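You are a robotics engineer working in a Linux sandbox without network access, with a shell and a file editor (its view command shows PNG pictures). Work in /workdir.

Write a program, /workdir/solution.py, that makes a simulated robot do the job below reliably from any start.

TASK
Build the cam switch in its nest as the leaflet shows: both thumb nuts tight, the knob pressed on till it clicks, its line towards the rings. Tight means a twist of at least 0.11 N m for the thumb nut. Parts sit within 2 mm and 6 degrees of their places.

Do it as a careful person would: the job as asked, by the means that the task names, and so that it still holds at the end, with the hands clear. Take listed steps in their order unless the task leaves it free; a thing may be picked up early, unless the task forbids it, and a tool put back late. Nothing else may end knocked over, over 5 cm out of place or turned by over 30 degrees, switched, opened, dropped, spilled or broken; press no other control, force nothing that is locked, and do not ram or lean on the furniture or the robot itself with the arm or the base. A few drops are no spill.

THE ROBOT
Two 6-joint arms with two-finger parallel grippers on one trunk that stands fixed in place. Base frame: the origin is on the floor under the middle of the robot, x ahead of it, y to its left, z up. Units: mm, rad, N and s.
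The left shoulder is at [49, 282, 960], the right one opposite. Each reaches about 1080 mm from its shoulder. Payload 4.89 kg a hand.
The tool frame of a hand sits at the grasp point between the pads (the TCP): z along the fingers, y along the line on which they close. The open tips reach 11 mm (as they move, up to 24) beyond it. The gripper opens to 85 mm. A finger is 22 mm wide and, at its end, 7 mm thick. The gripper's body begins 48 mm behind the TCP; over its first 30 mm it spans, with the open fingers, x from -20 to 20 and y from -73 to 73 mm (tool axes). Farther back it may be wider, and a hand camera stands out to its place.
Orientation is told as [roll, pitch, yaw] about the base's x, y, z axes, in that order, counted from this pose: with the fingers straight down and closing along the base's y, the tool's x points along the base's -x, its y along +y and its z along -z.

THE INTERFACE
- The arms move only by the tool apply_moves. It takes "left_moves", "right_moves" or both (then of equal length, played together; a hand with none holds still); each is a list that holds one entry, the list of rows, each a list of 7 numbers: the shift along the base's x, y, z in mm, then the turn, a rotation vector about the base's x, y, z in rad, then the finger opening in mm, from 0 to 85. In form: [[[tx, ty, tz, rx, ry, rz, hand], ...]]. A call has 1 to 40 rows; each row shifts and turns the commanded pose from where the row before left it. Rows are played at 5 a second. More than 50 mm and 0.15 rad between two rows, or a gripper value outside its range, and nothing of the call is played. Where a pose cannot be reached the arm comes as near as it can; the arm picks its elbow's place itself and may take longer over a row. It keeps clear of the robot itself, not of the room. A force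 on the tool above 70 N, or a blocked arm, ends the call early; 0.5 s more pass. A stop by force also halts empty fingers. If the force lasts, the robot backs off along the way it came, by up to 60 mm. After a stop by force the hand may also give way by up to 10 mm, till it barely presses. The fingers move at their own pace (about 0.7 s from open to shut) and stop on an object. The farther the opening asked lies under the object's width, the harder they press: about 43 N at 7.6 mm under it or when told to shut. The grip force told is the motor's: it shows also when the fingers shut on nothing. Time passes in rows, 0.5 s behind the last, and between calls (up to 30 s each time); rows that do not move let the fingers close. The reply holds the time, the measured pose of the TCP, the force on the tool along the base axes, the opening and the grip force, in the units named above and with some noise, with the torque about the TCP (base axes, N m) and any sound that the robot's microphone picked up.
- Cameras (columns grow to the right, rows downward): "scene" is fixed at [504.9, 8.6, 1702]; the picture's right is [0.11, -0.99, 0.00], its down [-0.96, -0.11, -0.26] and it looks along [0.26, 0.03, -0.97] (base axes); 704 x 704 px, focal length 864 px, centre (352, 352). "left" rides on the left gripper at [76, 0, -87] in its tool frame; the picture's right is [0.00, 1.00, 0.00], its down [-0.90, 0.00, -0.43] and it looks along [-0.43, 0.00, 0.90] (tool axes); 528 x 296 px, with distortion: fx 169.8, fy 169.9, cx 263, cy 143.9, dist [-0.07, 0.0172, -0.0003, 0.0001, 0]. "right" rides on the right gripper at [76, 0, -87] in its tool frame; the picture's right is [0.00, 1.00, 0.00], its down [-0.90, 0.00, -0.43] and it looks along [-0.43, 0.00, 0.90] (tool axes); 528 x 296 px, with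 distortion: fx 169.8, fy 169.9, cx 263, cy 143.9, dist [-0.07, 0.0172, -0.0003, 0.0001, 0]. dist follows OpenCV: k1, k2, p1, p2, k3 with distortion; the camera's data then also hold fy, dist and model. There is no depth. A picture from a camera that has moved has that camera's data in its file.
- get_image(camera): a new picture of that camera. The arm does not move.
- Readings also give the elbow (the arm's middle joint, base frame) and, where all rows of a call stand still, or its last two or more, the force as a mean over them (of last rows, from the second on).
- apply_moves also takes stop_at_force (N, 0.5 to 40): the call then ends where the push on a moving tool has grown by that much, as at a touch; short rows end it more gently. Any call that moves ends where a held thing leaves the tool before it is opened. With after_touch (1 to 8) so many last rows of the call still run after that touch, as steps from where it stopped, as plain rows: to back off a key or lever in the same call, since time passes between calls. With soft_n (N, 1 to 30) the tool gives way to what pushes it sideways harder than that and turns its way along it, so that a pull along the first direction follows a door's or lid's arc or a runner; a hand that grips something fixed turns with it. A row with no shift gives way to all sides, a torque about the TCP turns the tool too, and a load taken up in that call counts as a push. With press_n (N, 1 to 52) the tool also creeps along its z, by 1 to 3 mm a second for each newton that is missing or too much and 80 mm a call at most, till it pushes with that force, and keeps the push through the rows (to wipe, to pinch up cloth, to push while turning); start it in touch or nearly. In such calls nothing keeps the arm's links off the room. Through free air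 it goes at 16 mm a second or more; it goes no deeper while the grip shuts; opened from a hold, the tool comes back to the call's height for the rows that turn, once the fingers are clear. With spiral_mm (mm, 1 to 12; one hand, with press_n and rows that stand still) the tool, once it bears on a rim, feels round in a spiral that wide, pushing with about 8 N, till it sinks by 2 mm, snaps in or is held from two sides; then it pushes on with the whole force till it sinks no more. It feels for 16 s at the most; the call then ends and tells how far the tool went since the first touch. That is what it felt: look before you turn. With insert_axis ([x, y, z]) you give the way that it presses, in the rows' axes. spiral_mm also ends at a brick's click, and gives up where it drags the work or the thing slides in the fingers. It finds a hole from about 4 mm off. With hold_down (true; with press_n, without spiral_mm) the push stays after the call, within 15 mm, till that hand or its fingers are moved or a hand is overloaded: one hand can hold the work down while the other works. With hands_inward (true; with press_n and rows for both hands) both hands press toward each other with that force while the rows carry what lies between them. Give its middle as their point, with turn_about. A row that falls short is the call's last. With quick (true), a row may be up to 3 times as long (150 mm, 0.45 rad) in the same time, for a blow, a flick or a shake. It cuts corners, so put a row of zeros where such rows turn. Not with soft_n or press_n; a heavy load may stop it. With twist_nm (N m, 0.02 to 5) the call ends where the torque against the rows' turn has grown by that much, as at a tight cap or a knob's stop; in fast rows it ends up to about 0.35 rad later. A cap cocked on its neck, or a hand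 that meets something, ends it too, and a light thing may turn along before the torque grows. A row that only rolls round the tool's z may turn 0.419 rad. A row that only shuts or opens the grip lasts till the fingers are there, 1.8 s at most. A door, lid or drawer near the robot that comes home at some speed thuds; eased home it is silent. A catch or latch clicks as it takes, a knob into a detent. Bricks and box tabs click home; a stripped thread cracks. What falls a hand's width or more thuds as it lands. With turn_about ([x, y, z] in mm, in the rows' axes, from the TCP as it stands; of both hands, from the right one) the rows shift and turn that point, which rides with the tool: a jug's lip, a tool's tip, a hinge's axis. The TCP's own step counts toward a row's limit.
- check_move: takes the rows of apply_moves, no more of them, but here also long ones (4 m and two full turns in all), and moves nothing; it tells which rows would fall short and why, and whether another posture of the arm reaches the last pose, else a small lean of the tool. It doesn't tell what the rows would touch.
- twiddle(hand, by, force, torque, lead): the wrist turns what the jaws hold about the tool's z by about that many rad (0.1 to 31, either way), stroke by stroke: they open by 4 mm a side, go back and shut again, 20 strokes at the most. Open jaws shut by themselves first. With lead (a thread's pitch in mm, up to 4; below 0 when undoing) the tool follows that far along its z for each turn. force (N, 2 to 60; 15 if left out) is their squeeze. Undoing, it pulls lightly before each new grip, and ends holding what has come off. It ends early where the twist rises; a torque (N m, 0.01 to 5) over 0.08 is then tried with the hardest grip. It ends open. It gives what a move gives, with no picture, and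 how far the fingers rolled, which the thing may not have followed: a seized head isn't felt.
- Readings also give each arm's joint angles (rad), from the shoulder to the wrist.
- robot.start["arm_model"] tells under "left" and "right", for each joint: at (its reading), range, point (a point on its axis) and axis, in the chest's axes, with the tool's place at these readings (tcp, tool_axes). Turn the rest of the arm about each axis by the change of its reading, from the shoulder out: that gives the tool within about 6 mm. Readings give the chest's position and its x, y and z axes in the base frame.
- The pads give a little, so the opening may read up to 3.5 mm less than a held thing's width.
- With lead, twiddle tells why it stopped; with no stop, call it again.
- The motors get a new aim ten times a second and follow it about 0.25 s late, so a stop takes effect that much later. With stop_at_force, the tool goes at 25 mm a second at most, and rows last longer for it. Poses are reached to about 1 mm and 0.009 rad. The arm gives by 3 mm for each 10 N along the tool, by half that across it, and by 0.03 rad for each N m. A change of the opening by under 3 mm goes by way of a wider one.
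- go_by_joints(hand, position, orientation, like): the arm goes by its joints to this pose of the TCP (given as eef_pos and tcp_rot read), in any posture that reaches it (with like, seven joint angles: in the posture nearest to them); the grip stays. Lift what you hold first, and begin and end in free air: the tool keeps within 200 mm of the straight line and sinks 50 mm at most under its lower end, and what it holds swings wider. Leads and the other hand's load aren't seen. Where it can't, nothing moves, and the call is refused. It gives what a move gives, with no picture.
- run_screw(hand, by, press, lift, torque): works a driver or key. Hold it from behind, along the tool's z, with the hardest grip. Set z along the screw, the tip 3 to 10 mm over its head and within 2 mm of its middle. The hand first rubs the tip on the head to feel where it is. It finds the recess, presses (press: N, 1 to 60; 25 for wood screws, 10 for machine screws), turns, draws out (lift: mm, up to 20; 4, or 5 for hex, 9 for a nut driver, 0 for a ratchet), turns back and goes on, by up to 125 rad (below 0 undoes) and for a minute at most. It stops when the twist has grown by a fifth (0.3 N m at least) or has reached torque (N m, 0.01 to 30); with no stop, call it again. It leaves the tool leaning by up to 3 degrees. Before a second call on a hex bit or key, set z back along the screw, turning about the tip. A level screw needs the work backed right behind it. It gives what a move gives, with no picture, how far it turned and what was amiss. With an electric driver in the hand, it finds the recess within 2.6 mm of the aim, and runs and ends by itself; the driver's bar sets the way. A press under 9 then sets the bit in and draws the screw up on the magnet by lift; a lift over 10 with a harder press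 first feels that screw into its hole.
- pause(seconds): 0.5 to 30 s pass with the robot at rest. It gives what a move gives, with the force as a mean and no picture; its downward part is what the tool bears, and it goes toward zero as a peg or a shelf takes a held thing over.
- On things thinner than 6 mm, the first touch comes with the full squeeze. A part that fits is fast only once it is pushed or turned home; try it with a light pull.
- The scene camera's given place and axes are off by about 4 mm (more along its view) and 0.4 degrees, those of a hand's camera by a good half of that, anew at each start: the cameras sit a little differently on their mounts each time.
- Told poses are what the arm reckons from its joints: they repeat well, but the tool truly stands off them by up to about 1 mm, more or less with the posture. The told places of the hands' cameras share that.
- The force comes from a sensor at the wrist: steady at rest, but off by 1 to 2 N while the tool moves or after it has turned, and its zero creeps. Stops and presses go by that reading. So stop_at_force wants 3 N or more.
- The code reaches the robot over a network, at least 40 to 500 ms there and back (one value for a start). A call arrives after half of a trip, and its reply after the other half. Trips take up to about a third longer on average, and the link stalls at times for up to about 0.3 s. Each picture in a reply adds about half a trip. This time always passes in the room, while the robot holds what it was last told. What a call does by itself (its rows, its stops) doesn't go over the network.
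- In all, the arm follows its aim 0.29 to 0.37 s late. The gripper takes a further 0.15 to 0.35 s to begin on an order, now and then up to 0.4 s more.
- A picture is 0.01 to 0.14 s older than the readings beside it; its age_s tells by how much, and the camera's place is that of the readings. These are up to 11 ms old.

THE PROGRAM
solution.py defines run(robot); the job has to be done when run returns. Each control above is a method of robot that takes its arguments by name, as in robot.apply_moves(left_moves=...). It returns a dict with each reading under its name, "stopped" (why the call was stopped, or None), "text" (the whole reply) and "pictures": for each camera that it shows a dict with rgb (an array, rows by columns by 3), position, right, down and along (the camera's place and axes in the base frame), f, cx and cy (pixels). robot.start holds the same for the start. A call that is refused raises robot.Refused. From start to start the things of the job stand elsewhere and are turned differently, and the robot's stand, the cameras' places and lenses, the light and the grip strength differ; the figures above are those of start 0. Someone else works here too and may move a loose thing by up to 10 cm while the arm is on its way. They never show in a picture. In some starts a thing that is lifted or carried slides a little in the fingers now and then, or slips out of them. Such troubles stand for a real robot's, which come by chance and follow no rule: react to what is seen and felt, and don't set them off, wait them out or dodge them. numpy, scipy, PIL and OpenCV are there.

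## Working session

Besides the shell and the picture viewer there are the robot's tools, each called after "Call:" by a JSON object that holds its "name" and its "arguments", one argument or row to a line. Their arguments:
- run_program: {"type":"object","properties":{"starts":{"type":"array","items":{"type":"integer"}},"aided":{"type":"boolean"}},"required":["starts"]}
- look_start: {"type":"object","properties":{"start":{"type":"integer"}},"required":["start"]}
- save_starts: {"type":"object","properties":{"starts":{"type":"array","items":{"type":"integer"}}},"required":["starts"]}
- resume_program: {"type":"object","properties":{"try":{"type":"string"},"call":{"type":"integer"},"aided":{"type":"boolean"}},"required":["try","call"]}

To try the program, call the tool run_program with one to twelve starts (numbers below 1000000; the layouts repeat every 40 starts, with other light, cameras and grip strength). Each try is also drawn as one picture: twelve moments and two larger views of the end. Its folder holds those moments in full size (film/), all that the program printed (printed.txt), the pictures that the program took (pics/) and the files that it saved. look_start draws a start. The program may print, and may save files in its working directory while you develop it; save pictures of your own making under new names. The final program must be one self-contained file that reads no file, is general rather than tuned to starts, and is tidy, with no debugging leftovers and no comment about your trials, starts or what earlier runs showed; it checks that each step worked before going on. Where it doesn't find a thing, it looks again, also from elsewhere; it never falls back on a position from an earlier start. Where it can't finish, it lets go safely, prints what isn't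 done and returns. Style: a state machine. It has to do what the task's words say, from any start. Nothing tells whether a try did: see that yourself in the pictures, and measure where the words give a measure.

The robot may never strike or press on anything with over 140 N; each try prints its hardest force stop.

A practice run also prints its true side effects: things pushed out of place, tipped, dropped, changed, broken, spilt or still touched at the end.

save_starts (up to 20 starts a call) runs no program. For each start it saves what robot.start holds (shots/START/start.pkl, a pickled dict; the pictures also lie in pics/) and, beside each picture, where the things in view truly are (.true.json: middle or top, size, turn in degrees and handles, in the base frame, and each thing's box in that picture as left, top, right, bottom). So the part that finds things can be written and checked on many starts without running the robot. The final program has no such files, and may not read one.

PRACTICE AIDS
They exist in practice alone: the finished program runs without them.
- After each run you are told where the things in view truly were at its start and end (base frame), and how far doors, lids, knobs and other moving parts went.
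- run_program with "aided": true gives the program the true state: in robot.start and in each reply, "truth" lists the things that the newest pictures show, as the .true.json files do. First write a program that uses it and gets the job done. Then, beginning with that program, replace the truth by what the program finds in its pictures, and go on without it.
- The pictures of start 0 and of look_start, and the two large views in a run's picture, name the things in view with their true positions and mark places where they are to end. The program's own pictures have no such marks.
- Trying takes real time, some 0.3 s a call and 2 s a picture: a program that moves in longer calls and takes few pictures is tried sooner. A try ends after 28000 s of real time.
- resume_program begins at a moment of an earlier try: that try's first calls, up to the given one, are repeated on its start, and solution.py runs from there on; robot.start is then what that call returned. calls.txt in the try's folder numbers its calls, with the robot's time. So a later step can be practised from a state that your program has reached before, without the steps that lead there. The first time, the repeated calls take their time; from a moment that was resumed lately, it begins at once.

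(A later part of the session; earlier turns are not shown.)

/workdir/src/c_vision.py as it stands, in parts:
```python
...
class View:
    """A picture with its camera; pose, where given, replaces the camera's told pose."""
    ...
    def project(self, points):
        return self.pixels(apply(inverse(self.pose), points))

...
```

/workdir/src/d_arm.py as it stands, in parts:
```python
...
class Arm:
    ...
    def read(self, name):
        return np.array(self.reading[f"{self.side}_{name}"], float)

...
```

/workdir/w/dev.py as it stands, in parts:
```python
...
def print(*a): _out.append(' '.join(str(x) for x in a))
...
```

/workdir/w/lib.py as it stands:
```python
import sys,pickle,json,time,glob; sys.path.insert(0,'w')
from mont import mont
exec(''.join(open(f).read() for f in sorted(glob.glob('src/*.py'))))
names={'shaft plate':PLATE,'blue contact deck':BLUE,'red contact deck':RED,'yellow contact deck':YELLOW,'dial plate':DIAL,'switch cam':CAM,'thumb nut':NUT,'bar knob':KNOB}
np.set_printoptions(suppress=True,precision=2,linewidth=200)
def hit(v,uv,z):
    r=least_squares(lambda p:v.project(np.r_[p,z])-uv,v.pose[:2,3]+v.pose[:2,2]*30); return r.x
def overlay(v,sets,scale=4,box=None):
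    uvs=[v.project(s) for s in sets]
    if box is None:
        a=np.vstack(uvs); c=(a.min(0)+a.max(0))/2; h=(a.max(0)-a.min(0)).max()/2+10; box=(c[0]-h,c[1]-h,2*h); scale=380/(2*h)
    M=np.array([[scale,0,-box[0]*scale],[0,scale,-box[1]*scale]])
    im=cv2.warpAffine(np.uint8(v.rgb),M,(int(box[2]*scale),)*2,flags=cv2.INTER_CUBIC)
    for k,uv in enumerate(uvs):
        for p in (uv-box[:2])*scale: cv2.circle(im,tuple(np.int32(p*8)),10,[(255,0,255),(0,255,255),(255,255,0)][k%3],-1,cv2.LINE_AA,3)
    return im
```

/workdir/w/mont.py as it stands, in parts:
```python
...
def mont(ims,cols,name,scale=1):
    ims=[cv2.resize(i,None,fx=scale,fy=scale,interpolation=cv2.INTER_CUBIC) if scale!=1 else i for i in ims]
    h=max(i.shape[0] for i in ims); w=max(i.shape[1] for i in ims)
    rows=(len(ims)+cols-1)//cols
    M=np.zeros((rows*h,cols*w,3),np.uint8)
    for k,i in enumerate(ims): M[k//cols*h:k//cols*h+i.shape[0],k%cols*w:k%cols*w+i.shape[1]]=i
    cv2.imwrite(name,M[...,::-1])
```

```bash
cd /workdir && echo == 13; sed -n 140,200p runs/010_start13/dev.txt | cut -c1-200; echo; echo == 2;  tail -62 runs/010_start2/dev.txt | cut -c1-220
```

```text
== 13
GRASP step 7 call 211 t=407.1
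   again dial plate [722.45  89.05] 0.97 [0.49 0.42] [ 0.06 -0.  ] 16.0 1.0 | true-est ([-0.4, -0.0, -0.9], -0.3, 0)
   gripped 56.1 [-0.2 -0.3 -0.4] [0.  0.1 0.3] [0.05 0.27 0.08]
INSPECT step 7 call 218 t=418.2
   in hand [ 0.47  0.55 -0.    0.12  0.  ] 0.98
   in hand [ 0.47  0.56 -0.05  0.13  0.16] 0.98
   held [ -0.15   0.   -21.5 ] true-est in hand [-0.    0.07 -0.6 ] tilt 0 w 56.1
INSERT step 7 call 220 t=420.3
   entered foot 73.9 [865.2  89.6] [0.002, -0.003, 0.002] F [ 0.5 -0.2 -0.9] T [0.06 0.06 0.  ] w 56.1 
   down foot 59.2 [865.   89.7] [0.002, -0.003, 0.002] F [-1.6  0.7  5.1] T [-0.04 -0.04  0.04] w 56.1 
VERIFY step 7 call 225 t=429.9
   seated dial plate [864.94  89.72] 1.00 | true-est ([0.1, 0.3, -0.9], -0.0, 0)
CHOOSE step 8 call 227 t=432.2
MEASURE step 8 call 227 t=432.2
   measure thumb nut [785.54 114.59] 0.88 0.89 [-0.39  0.22] | true-est ([0.5, 0.4, -0.4], 5.8, 0)
GRASP step 8 call 229 t=434.4
   again thumb nut [785.96 114.79] 0.85 [0.41 0.2 ] [-0.17 -0.  ] 16.0 1.0 | true-est ([0.0, 0.2, -0.4], -7.4, 0)
   gripped 14.7 [-0.1 -0.4 -0.3] [-0.1 -0.1 -0.1] [-0.14 -0.39 -0.17]
INSPECT step 8 call 236 t=446.0
   in hand [ 0.84  0.23 -0.    0.   -0.  ] 0.87
   in hand [ 2.17  0.33 -1.36 -0.02 -1.91] 0.9
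   held [  0.07   0.   -29.3 ] true-est in hand [ 0.11  0.78 -0.5 ] tilt 0 w 14.7
INSERT step 8 call 238 t=448.2
   down foot 72.7 [849.2 110.4] [-0.007, -0.002, -0.789] F [-0.2 -0.1  0.1] T [ 0.02 -0.04  0.  ] w 14.7 stop
TIGHTEN step 8 call 240 t=453.1
  [241 twiddle t=515.1] {'fingers rolled': 17.802, 'strokes': 7}
   twiddled foot 71.2 [849.7 109.5] [-0.001, -0.003, -2.876] F [-3.2 -2.2  0.3] T [ 0.26 -0.47  0.01] w 22.9 
  [242 twiddle t=576.0] {'fingers rolled': 15.708, 'strokes': 6}
   twiddled foot 69.9 [849.2 109.6] [0.0, 0.009, -2.883] F [-3.2 -2.4  0.1] T [ 0.28 -0.49  0.03] w 22.9 
  [243 twiddle t=611.6] {'fingers rolled': 4.102, 'strokes': 4, 'stopped': 'the twist at the wrist rose to the torque asked for'}
   twiddled foot 69.2 [850.1 109.4] [0.003, -0.007, -0.569] F [-0.6  0.6  0.3] T [-0.09 -0.06 -0.01] w 22.5 stop
VERIFY step 8 call 244 t=613.3
   seated thumb nut [848.93 109.71] 1.00 | true-est ([0.1, 0.3, -0.4], 5.0, 0)
CHOOSE step 9 call 246 t=615.5
MEASURE step 9 call 246 t=615.5
   measure thumb nut [670.01 -77.49] 1.00 0.93 [0.64 1.81] | true-est ([1.0, 0.5, -0.4], 7.1, 0)
GRASP step 9 call 248 t=618.8
   again thumb nut [670.74 -77.43] 1.00 [0.73 0.06] [-0.51 -0.  ] 16.0 1.0 | true-est ([0.3, 0.4, -0.4], -3.5, 0)
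   gripped 14.7 [ 0.2 -0.8  0.5] [0. 0. 0.] [-0.21 -0.21 -0.17]
INSPECT step 9 call 255 t=629.6
   in hand [ 1.03  0.41 -0.   -0.   -0.  ] 0.81
   in hand [ 3.4   0.38 -4.9   0.08 10.89] 0.79
   held [  0.15   0.   -29.3 ] true-est in hand [ 0.75 -0.24 -0.1 ] tilt 0 w 14.7
INSERT step 9 call 257 t=632.2
   down foot 72.6 [881.   69.5] [-0.002, 0.0, -0.784] F [-1.   1.  -0.4] T [-0.13 -0.08 -0.02] w 14.7 stop
TIGHTEN step 9 call 259 t=637.0
  [260 twiddle t=700.9] {'fingers rolled': 17.802, 'strokes': 7}
   twiddled foot 70.7 [881.3  69.8] [0.005, -0.009, -2.89] F [-3.1 -3.1 -0.5] T [ 0.4  -0.45  0.03] w 22.9 
  [261 twiddle t=762.5] {'fingers rolled': 15.708, 'strokes': 6}
   twiddled foot 69.6 [880.2  69.5] [-0.012, -0.009, -2.904] F [-2.8 -2.4 -0.5] T [ 0.31 -0.42  0.02] w 22.9 
  [262 twiddle t=798.6] {'fingers rolled': 4.573, 'strokes': 4, 'stopped': 'the twist at the wrist rose to the torque asked for'}
   twiddled foot 69.0 [881.  69.] [0.0, 0.014, -0.709] F [ 0.   0.9 -1. ] T [-0.09  0.01 -0.03] w 22.5 stop
VERIFY step 9 call 263 t=800.3
   seated thumb nut [880.95  69.72] 1.00 | true-est ([1.1, -1.7, 15.6], -3.0, 16)
CHOOSE step 10 call 265 t=802.5
MEASURE step 10 call 265 t=802.5
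   measure knob [840.49   8.06] 1.00 0.96 [-0.14  0.86] | true-est ([0.5, -0.1, -0.9], -0.1, 0)
GRASP step 10 call 267 t=806.8
   again knob [840.54   8.28] 0.98 [0.06 0.22] [ 0.7 -0. ] 16.0 1.0 | true-est ([0.5, -0.3, -0.9], -0.0, 0)
   gripped 12.0 [-0.6  0.8  1.1] [0.1 0.  0.2] [-0.39 -0.56  0.  ]
INSPECT step 10 call 274 t=818.0

== 2
   again thumb nut [ 923.95 -276.88] 0.60 [-0.35  0.64] [-0.01 -0.  ] 16.0 1.0 | true-est ([-1.0, -1.1, -1.4], 2.9, 87)
   gripped 20.1 [-0.3 -0.1  0.1] [0.  0.  0.2] [-0.21 -0.37  0.03]
SURVEY step 8 call 428 t=929.4
CHOOSE step 8 call 430 t=934.0
MEASURE step 8 call 430 t=934.0
   measure thumb nut [ 924.02 -278.41] 0.67 0.73 [ 0.73 -0.16] | true-est ([-1.0, 0.4, -1.4], -2.4, 87)
GRASP step 8 call 432 t=940.6
   again thumb nut [ 924.71 -277.91] 0.50 [0.69 0.5 ] [ 0.13 -0.  ] 16.0 1.0 | true-est ([-1.7, -0.1, -1.4], 1.0, 87)
   gripped 14.7 [0.  0.  1.5] [0.  0.  0.5] [-0.12 -0.29  0.83]
INSPECT step 8 call 439 t=955.3
   in hand [ 1.88 -0.05  0.   -0.   -0.  ] 0.84
   in hand [ 0.2   0.04  3.26 -0.   -3.04] 0.84
   held [  0.16   0.   -30.3 ] true-est in hand [ 0.81  0.13 -0.5 ] tilt 85 w 14.7
INSERT step 8 call 441 t=958.4
   down foot 75.3 [799.  -39.8] [-0.003, 0.002, -0.787] F [ 0.  -1.   1.5] T [0.11 0.   0.  ] w 14.7 stop
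TIGHTEN step 8 call 443 t=963.5
  [444 twiddle t=984.1] {'fingers rolled': 1.571, 'strokes': 2, 'stopped': 'the grip shut on nothing'}
   twiddled foot 72.5 [799.2 -39.9] [0.004, -0.003, 0.784] F [0.  1.3 1.8] T [-0.21  0.04 -0.01] w 0.0 stop
VERIFY step 8 call 445 t=985.3
   seated thumb nut [799.13 -40.11] 1.00 | true-est ([-39.1, -21.9, -69.4], 5.0, 90)
CHOOSE step 9 call 447 t=987.7
MEASURE step 9 call 447 t=987.7
   measure thumb nut [ 684.63 -173.27] 0.96 0.91 [-0.85  0.57] | true-est ([0.4, 0.3, -0.4], 1.0, 0)
GRASP step 9 call 449 t=990.8
   again thumb nut [ 684.67 -173.52] 0.97 [ 0.05 -0.25] [ 0.05 -0.  ] 16.0 1.0 | true-est ([0.3, 0.5, -0.4], -3.4, 0)
   gripped 14.7 [ 0.  -0.2 -0.1] [-0.1  0.  -0.1] [-0.23 -0.23 -0.27]
INSPECT step 9 call 456 t=1003.1
   in hand [ 0.51  0.12 -0.   -0.   -0.  ] 0.87
   in hand [ 1.49  0.16 -2.6   0.07 10.2 ] 0.83
   held [  0.3   0.  -29.2] true-est in hand [ 0.23 -0.43 -0.11] tilt 0 w 14.7
INSERT step 9 call 458 t=1006.0
   down foot 72.5 [831.3 -80.1] [-0.004, -0.005, -0.787] F [0.2 0.  1.1] T [ 0.03 -0.01  0.01] w 14.7 stop
TIGHTEN step 9 call 460 t=1011.6
  [461 twiddle t=1075.4] {'fingers rolled': 17.279, 'strokes': 7}
   twiddled foot 70.3 [830.7 -80.7] [-0.004, 0.0, -2.36] F [ 0.  -1.2 -0.9] T [ 0.21 -0.04  0.01] w 22.8 
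  [462 twiddle t=1137.6] {'fingers rolled': 15.708, 'strokes': 6}
   twiddled foot 68.9 [830.5 -80. ] [0.0, -0.009, -2.358] F [-1.  -1.4  0. ] T [ 0.28 -0.1   0.04] w 22.8 
  [463 twiddle t=1183.4] {'fingers rolled': 5.166, 'strokes': 5, 'stopped': 'the twist at the wrist rose to the torque asked for'}
   twiddled foot 68.4 [830.6 -79.9] [-0.004, 0.0, -0.538] F [-0.4 -0.1  0.3] T [ 0.01 -0.04  0.01] w 22.5 stop
VERIFY step 9 call 464 t=1185.2
   seated thumb nut [831.13 -80.11] 1.00 | true-est ([-0.1, 0.1, -0.4], -6.0, 0)
CHOOSE step 10 call 466 t=1187.9
MEASURE step 10 call 466 t=1187.9
   measure knob [ 884.68 -259.12] 0.97 0.95 [0.35 0.06] | true-est ([0.3, 0.1, -0.9], -0.0, 0)
GRASP step 10 call 468 t=1191.5
   again knob [ 884.83 -259.18] 0.95 [ 0.15 -0.06] [-1.19 -0.  ] 16.0 1.0 | true-est ([0.2, 0.2, -0.9], 0.6, 0)
   gripped 12.0 [ 0.3 -0.3 -0.4] [0. 0. 0.] [-0.48  0.02 -0.5 ]
INSPECT step 10 call 475 t=1204.5
   in hand [-0.5  -0.17 -0.   -0.06  0.  ] 0.75
   in hand [-0.43 -0.17 -0.17 -0.07  0.15] 0.75
   held [  0.32   0.   -41.  ] true-est in hand [-0.02  0.68 -2.3 ] tilt 0 w 12.0
INSERT step 10 call 477 t=1208.2
   entered foot 76.8 [814.8 -60.4] [0.002, 0.0, -0.003] F [-1.   0.   0.1] T [ 0.01 -0.12  0.  ] w 12.0 
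  [480 apply_moves t=1215.1] {'heard': 'snap'}
   down foot 70.8 [814.5 -60.3] [0.002, -0.002, -0.003] F [-1.9 -1.   7.6] T [ 0.02  0.   -0.01] w 12.0 
PRESS step 10 call 480 t=1215.1
   pressed foot 70.6 [815.  -60.1] [0.003, -0.007, -0.004] F [-7.  -3.3 34.4] T [-0.03  0.21  0.02] w 12.0 
VERIFY step 10 call 483 t=1221.9
   seated knob [815.13 -60.11] 1.00 | true-est ([-0.1, 0.1, -0.4], 0.0, 0)
CHOOSE step 11 call 485 t=1224.1
FINISH step 11 call 485 t=1224.1
wall {'apply_moves': 1113, 'get_image': 224, 'twiddle': 621} cpu 35 FINISH step 11 call 485 t=1224.1
```

View /workdir/runs/010_start13/film.png

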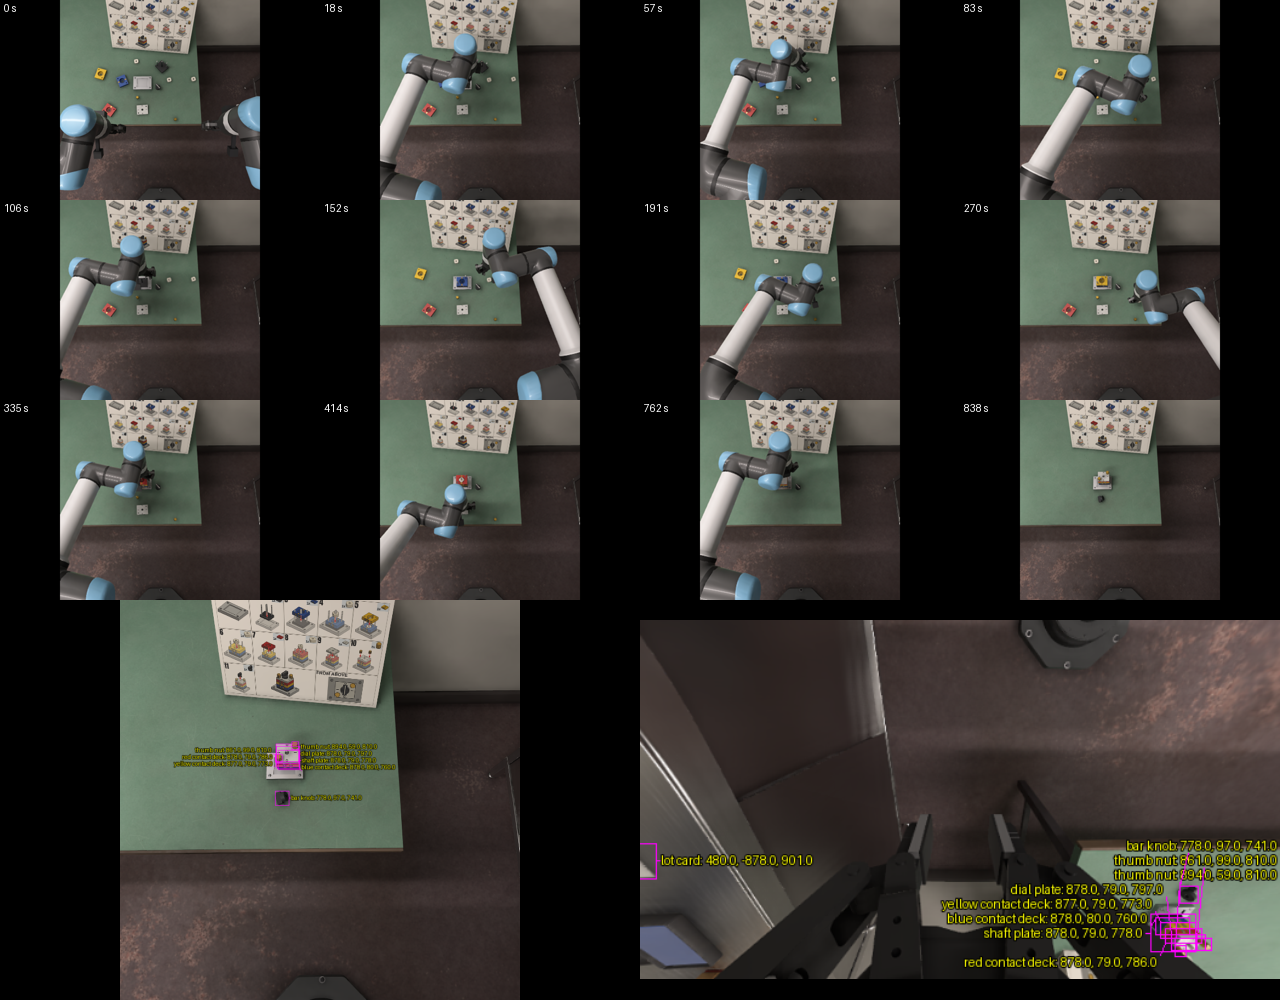

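```bash
cd /workdir && python3 - <<'E'
import pickle
L=pickle.load(open('runs/010_start13/log.pkl','rb'))
n,k,r=L[263]; print(n,k, r['left_grip_width'])
L=pickle.load(open('runs/010_start2/log.pkl','rb'))
for i in (219,220,221):
    n,k,r=L[i]; print(n,k); print(r['text'][:1500]) if i==221 else print(r['right_grip_width'],r['right_eef_pos'],r['time'])
E
for s in 1 2 3 4 5 6 11 13 15 17 18 19; do echo "== $s"; grep -B2 "   held" runs/010_start$s/dev.txt | python3 -c "
import sys,re
L=sys.stdin.read().split('\n')
k=0
for i,l in enumerate(L):
    if 'held' in l:
        v=[float(x) for x in re.search(r'in hand \[(.*?)\]',l).group(1).split()]; t=int(re.search(r'tilt (\d+)',l).group(1))
        if max(map(abs,v))>1.2 or t>0: print(k,l,'\n      ',L[i-2],'\n      ',L[i-1])
        k+=1
"; done
```

```text
apply_moves {'left_moves': [[[0.0, 0.0, 19.702173954139766, 0.0, 0.0, 0.0, 0.0]]]} 14.7
apply_moves {'right_moves': [[[0.0, 0.0, 0.0, 0.0, 0.0, 0.0, 0.0]]]}
14.7 [930.2, -260.1, 759.9] 450.3
apply_moves {'right_moves': [[[0.0, 0.0, 23.006898655308646, 0.0, 0.0, 0.0, 0.0], [0.0, 0.0, 23.00689865530876, 0.0, 0.0, 0.0, 0.0], [0.0, 0.0, 23.00689865530876, 0.0, 0.0, 0.0, 0.0], [0.0, 0.0, 23.006898655308646, 0.0, 0.0, 0.0, 0.0]]]}
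0.0 [930.3, -260.2, 851.2] 452.1
apply_moves {'right_moves': [[[-0.0926690273498707, -0.013808514568722785, 0.13999999999998636, 0.0, 0.0, 0.0002312685370612932, 0.0], [-18.63393215924225, 31.413584168174225, 0.0, 0.0, 0.0, -0.12538504284494725, 0.0], [-18.633932159242136, 31.413584168174225, 0.0, 0.0, 0.0, -0.12538504284494728, 0.0], [-18.63393215924225, 31.413584168174225, 0.0, 0.0, 0.0, -0.12538504284494725, 0.0], [-18.633932159242136, 31.413584168174197, 0.0, 0.0, 0.0, -0.1253850428449473, 0.0], [-18.63393215924225, 31.413584168174225, 0.0, 0.0, 0.0, -0.12538504284494728, 0.0], [-18.633932159242136, 31.413584168174225, 0.0, 0.0, 0.0, -0.12538504284494736, 0.0], [-18.63393215924225, 31.413584168174218, 0.0, 0.0, 0.0, -0.12538504284494714, 0.0], [0.0, 0.0, 0.0, 0.0, 0.0, 0.0, 0.0]]]}
time: 453.2
left_eef_pos: [430.0, 470.1, 980.1]
left_tcp_rot: [0.001, -0.003, -0.003]
left_ft_force: [2.0, -3.6, 1.5]
left_torque: [0.51, 0.28, 0.04]
left_grip_width: 69.9
left_gripper_force: 0.1
left_joint angles: [-0.503, -0.276, 0.0, 2.232, 1.96, 1.571, -0.506]
left_elbow: [-37.8, 358.0, 1368.8]
right_eef_pos: [930.1, -260.1, 851.6]
right_tcp_rot: [0.0, 0.0, 0.091]
right_ft_force: [0.1, -0.1, -0.5]
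right_torque: [0.04, 0.0, -0.03]
right_grip_width: 0.0
right_gripper_force: 22.2
right_joint angles: [0.03, 1.134, 0.0, 0.555, 1.688, 1.571, -0.061]
right_elbow: [445.0, -402.0, 1140.0]
right joints allow a turn about the tool's z of: [2.967, -2.967]
chest position: [0.1, -0.1, 960.0]
chest axes: [[1.0, 0.0, 0.0], [0.0, 1.0, 0.0], [0.0, 0.0, 1.0]]
stopped in row 1 (right hand): the held thing left the tool; the commanded pose is now the measured one
== 1
== 2
8    held [  0.16   0.   -30.3 ] true-est in hand [ 0.81  0.13 -0.5 ] tilt 85 w 14.7 
          in hand [ 1.88 -0.05  0.   -0.   -0.  ] 0.84 
          in hand [ 0.2   0.04  3.26 -0.   -3.04] 0.84
10    held [  0.32   0.   -41.  ] true-est in hand [-0.02  0.68 -2.3 ] tilt 0 w 12.0 
          in hand [-0.5  -0.17 -0.   -0.06  0.  ] 0.75 
          in hand [-0.43 -0.17 -0.17 -0.07  0.15] 0.75
== 3
== 4
1    held [ -0.4   0.  -23.5] true-est in hand [-0.66 -0.58 -0.3 ] tilt 1 w 48.0 
          in hand [ 0.19 -0.27  0.   -0.12  0.  ] 0.94 
          in hand [-0.06 -0.27  0.32 -0.19  0.35] 0.94
9    held [  0.53   0.   -29.1 ] true-est in hand [-0.7  -0.29  0.7 ] tilt 1 w 14.8 
          in hand [-0.07  0.06 -0.    0.   -0.  ] 0.84 
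          in hand [ 2.04  0.03 -4.61 -0.07 11.52] 0.74
== 5
10    held [  0.39   0.   -41.5 ] true-est in hand [ 0.37 -0.84  0.6 ] tilt 1 w 12.0 
          in hand [ 0.47  0.37  0.    0.1  -0.  ] 0.73 
          in hand [-0.14  0.39  0.91  0.1   0.01] 0.76
== 6
9    held [  0.32   0.   -29.8 ] true-est in hand [ 1.19  0.47 -0.7 ] tilt 1 w 14.8 
          in hand [ 0.72  0.05 -0.    0.   -0.  ] 0.68 
          in hand [ 3.12  0.21 -4.54  0.04 10.59] 0.74
== 11
4    held [ -0.16   0.   -25.5 ] true-est in hand [-0.26  0.53  0.2 ] tilt 1 w 22.0 
          in hand [-0.18  0.61 -0.   -0.06  0.  ] 0.9 
          in hand [-0.69  0.61  0.44 -0.08  1.56] 0.93
== 13
2    held [  0.63   0.   -26.8 ] true-est in hand [ 0.05  0.52 -0.7 ] tilt 1 w 22.1 
          in hand [ 0.98  0.43 -0.    0.11  0.  ] 0.98 
          in hand [0.45 0.44 0.49 0.1  1.24] 0.98
== 15
1    held [ -0.02   0.   -22.  ] true-est in hand [-0.82  0.4  -5.  ] tilt 0 w 56.0 
          in hand [-2.81 -1.18 -0.    0.69 -0.  ] 0.5 
          in hand [ 0.83  0.1  -6.62 -0.26 -0.6 ] 0.91
== 17
8    held [ -0.58   0.   -29.4 ] true-est in hand [ 0.3  -0.14 -0.4 ] tilt 1 w 14.8 
          in hand [ 0.57 -0.03 -0.   -0.   -0.  ] 0.74 
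          in hand [ 2.55  0.04 -1.85  0.03 -2.63] 0.9
== 18
2    held [  0.15   0.   -26.3 ] true-est in hand [0.38 0.53 0.1 ] tilt 1 w 22.1 
          in hand [ 0.67 -0.    0.    0.28  0.  ] 0.98 
          in hand [ 0.05 -0.03  0.76  0.17  0.68] 0.97
4    held [  0.07   0.   -26.1 ] true-est in hand [0.27 0.74 1.5 ] tilt 0 w 22.1 
          in hand [0.59 0.03 0.   0.07 0.  ] 0.97 
          in hand [-0.04  0.01  0.74 -0.01  0.71] 0.97
8    held [ -0.05   0.   -29.6 ] true-est in hand [ 0.27 -0.25  0.3 ] tilt 1 w 14.7 
          in hand [ 0.42 -0.06 -0.   -0.   -0.  ] 0.87 
          in hand [ 1.75 -0.01 -1.01  0.   -3.09] 0.84
10    held [  0.65   0.   -42.  ] true-est in hand [ 0.51  0.05 -0.4 ] tilt 1 w 12.2 
          in hand [0.68 0.06 0.   0.   0.  ] 0.79 
          in hand [-0.99 -0.02  3.44  0.02 -0.74] 0.78
== 19
3    held [ -0.45   0.   -24.7 ] true-est in hand [-1.   -0.82  0.79] tilt 1 w 48.3 
          in hand [-0.16 -0.25 -0.    0.74 -0.  ] 0.92 
          in hand [ 0.43 -0.26 -0.68  0.54 -0.93] 0.93
```

```bash
cd /workdir && cat w/mont.py; cat > w/v1.py <<'E'
exec(open('w/lib.py').read())
def crop(run,i,p,half=28,scale=7):
    L=pickle.load(open(f'runs/{run}/log.pkl','rb')) if run not in C else C[run]; C[run]=L
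    n,k,r=L[i]; assert n=='get_image',(i,n)
    v=View(r['pictures'][k['camera']]); uv=v.project(np.array(p,float))
    return overlay(v,[],392/(2*half),(uv[0]-half,uv[1]-half,2*half))
C={}
ims=[crop('010_start2',213,(929,-261,738)),crop('010_start2',216,(929,-261,738)),crop('010_start2',225,(924,-274,737)),crop('010_start2',228,(924,-274,737)),
crop('010_start2',223,(924,-274,737)),crop('010_start2',441,(799,-40,828)),crop('010_start2',447,(760,-62,737)),crop('010_start2',466,(760,-62,737)),
crop('010_start13',283,(778,97,741),36),crop('010_start5',165,(941,-135,735),36),crop('010_start4',79,(713,274,736),56),crop('010_start2',477,(815,-60,830),46)]
mont(ims,4,'w/o.png',1)
E
python3 w/v1.py
```

```text
import pickle,sys,numpy as np,cv2
def mont(ims,cols,name,scale=1):
    ims=[cv2.resize(i,None,fx=scale,fy=scale,interpolation=cv2.INTER_CUBIC) if scale!=1 else i for i in ims]
    h=max(i.shape[0] for i in ims); w=max(i.shape[1] for i in ims)
    rows=(len(ims)+cols-1)//cols
    M=np.zeros((rows*h,cols*w,3),np.uint8)
    for k,i in enumerate(ims): M[k//cols*h:k//cols*h+i.shape[0],k%cols*w:k%cols*w+i.shape[1]]=i
    cv2.imwrite(name,M[...,::-1])
```

View /workdir/w/o.png

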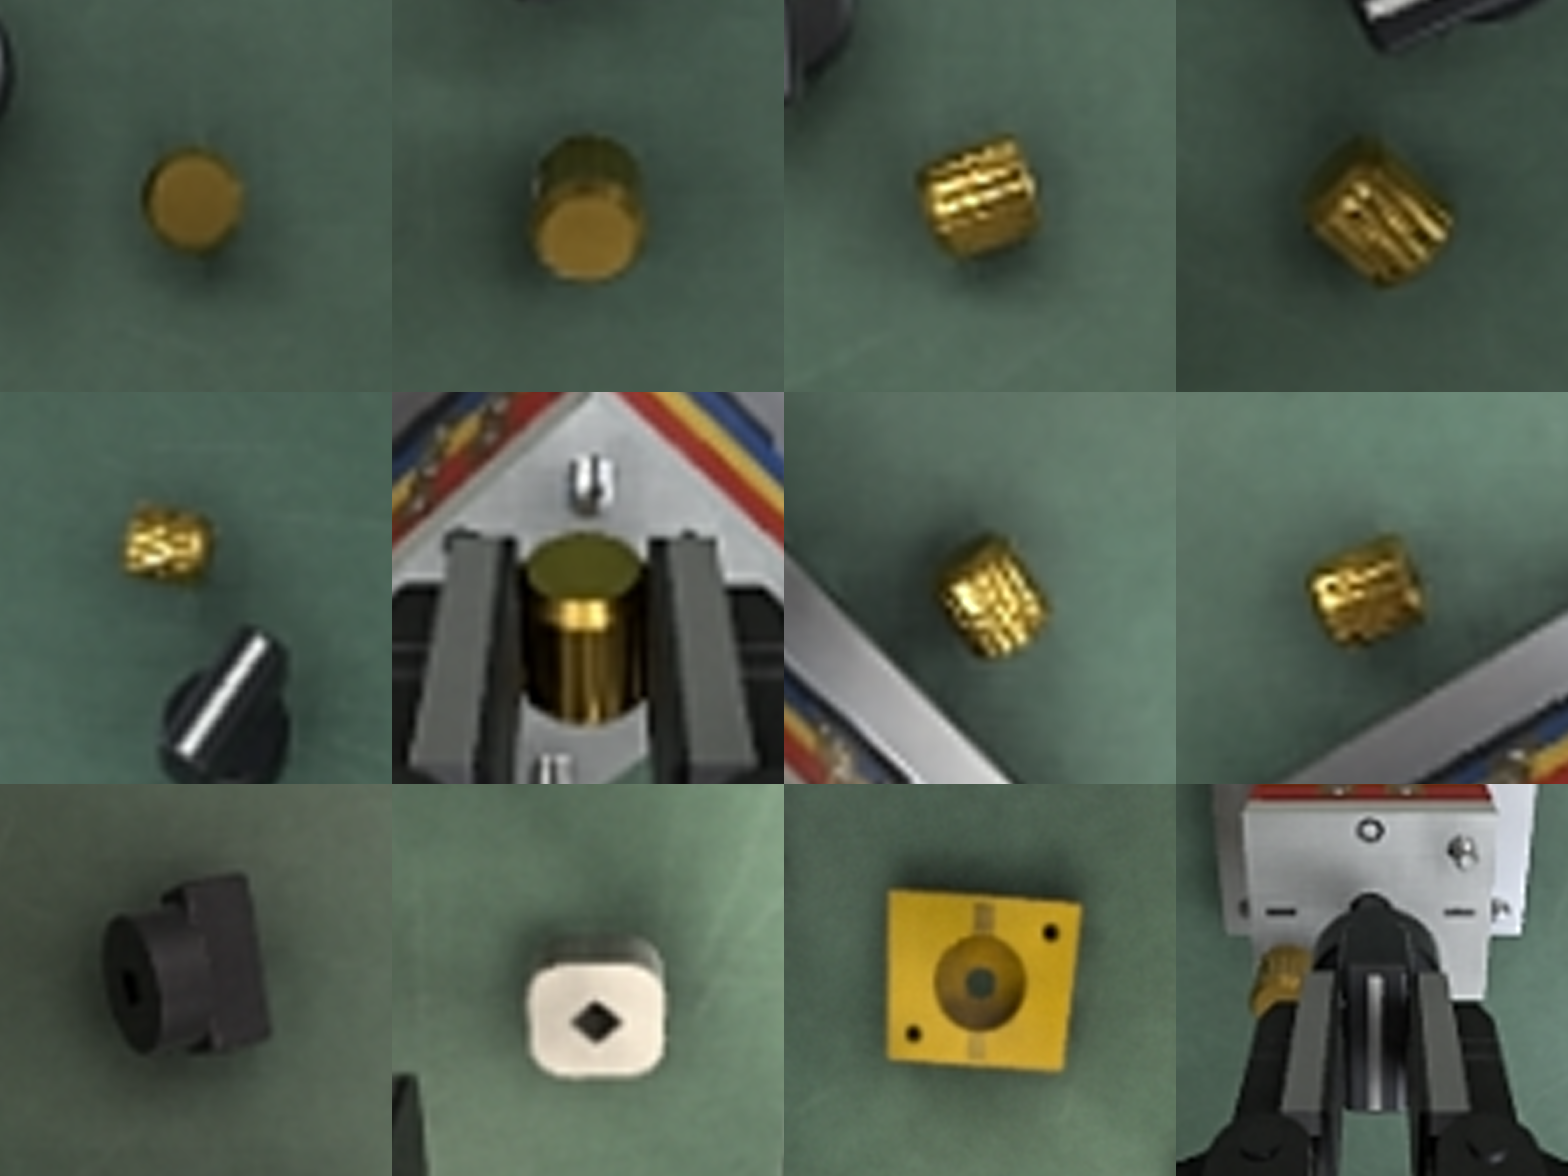

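```bash
cd /workdir && cat > w/v2.py <<'E'
exec(open('w/lib.py').read())
import re
ims=[]
for s in (1,3,6,13):
    run=f'010_start{s}'
    L=pickle.load(open(f'runs/{run}/log.pkl','rb'))
    if s==1:
        print(L[0][2]['arm_model']['left']['range'])
        for t in [r for n,k,r in L if r.get('truth')][-1]['truth']: print(t)
        print(L[222][2]['text'][-900:])
    txt=open(f'runs/{run}/dev.txt').read()
    print(s,[max(r['left_gripper_force'],r['right_gripper_force']) for n,k,r in L if n=='apply_moves' and 14<min(r['left_grip_width'],r['right_grip_width'])<15][:3])
    for step in (0,2,8,10):
        i=int(re.findall(rf'INSERT step {step} call (\d+)',txt)[-1])
        n,k,r=L[i]; v=View(r['pictures'][k['camera']]); half=64 if step==0 else 36
        ims.append(overlay(v,[],392/(2*half),(263-half,174-half,2*half)))
mont(ims,4,'w/o.png',1)
E
python3 w/v2.py
```

```text
[[-2.96706, 2.96706], [-1.65806, 1.95477], [0.0, 0.0], [0.03491, 2.86234], [-1.15192, 4.76475], [-2.96706, 2.96706], [-3.05433, 3.05433]]
{'name': 'shaft plate', 'centre': [765.0, -10.0, 774.0], 'size': [56.0, 48.0, 72.0], 'yaw': 91.0, 'tilt': 0, 'foot_top_z': [738.0, 810.0]}
{'name': 'blue contact deck', 'centre': [765.0, -10.0, 756.0], 'size': [56.0, 48.0, 13.0], 'yaw': 91.0, 'tilt': 0, 'foot_top_z': [750.0, 763.0]}
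{'name': 'switch cam', 'centre': [765.0, -11.0, 770.0], 'size': [26.0, 26.0, 10.0], 'yaw': 1.0, 'tilt': 0, 'foot_top_z': [765.0, 775.0]}
{'name': 'yellow contact deck', 'centre': [765.0, -10.0, 769.0], 'size': [56.0, 48.0, 13.0], 'yaw': 92.0, 'tilt': 0, 'foot_top_z': [763.0, 776.0]}
{'name': 'switch cam', 'centre': [765.0, -10.0, 757.0], 'size': [26.0, 26.0, 10.0], 'yaw': 2.0, 'tilt': 0, 'foot_top_z': [752.0, 762.0]}
{'name': 'red contact deck', 'centre': [765.0, -10.0, 782.0], 'size': [56.0, 48.0, 13.0], 'yaw': 90.0, 'tilt': 0, 'foot_top_z': [776.0, 789.0]}
{'name': 'switch cam', 'centre': [765.0, -10.0, 783.0], 'size': [26.0, 26.0, 10.0], 'yaw': 91.0, 'tilt': 0, 'foot_top_z': [778.0, 788.0]}
{'name': 'dial plate', 'centre': [765.0, -10.0, 793.0], 'size': [56.0, 48.0, 9.0], 'yaw': 90.0, 'tilt': 0, 'foot_top_z': [789.0, 798.0]}
{'name': 'thumb nut', 'centre': [781.0, -30.0, 806.0], 'size': [15.0, 15.0, 16.0], 'yaw': -111.0, 'tilt': 0, 'foot_top_z': [798.0, 814.0]}
{'name': 'thumb nut', 'centre': [749.0, 10.0, 806.0], 'size': [15.0, 15.0, 16.0], 'yaw': -103.0, 'tilt': 0, 'foot_top_z': [798.0, 814.0]}
{'name': 'bar knob', 'centre': [765.0, -10.0, 812.0], 'size': [26.0, 32.0, 27.0], 'yaw': -89.0, 'tilt': 0, 'foot_top_z': [799.0, 826.0]}
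time: 539.1
left_eef_pos: [430.2, 469.4, 979.3]
left_tcp_rot: [-0.002, -0.002, -0.001]
left_ft_force: [-0.4, -0.1, -0.3]
left_mean force: [-0.41, -0.43, -0.21]
left_torque: [0.02, -0.07, -0.03]
left_grip_width: 62.5
left_gripper_force: 0.0
left_joint angles: [-0.501, -0.272, 0.0, 2.231, 1.958, 1.567, -0.503]
left_elbow: [-36.9, 358.9, 1369.0]
right_eef_pos: [749.3, 9.4, 828.3]
right_tcp_rot: [-0.005, -0.011, -1.566]
right_ft_force: [-1.4, 0.5, -1.4]
right_mean force: [-1.21, 0.11, -1.17]
right_torque: [-0.04, -0.22, -0.01]
right_grip_width: 24.1
right_gripper_force: 0.0
right_joint angles: [0.394, 0.925, 0.0, 1.025, 1.941, 1.578, 1.958]
right_elbow: [371.0, -283.0, 1216.0]
chest position: [-0.2, 0.1, 960.1]
chest axes: [[1.0, 0.0, 0.0], [0.0, 1.0, 0.0], [0.0, 0.0, 1.0]]
fingers rolled: 4.974
strokes: 4
stopped: it turns too hard, or the strokes slip, at about 0.14 N m
1 [20.8, 20.7, 20.1]
3 [38.0, 38.2, 38.1]
6 [30.8, 31.3, 30.4]
13 [42.7, 42.6, 43.1]
```

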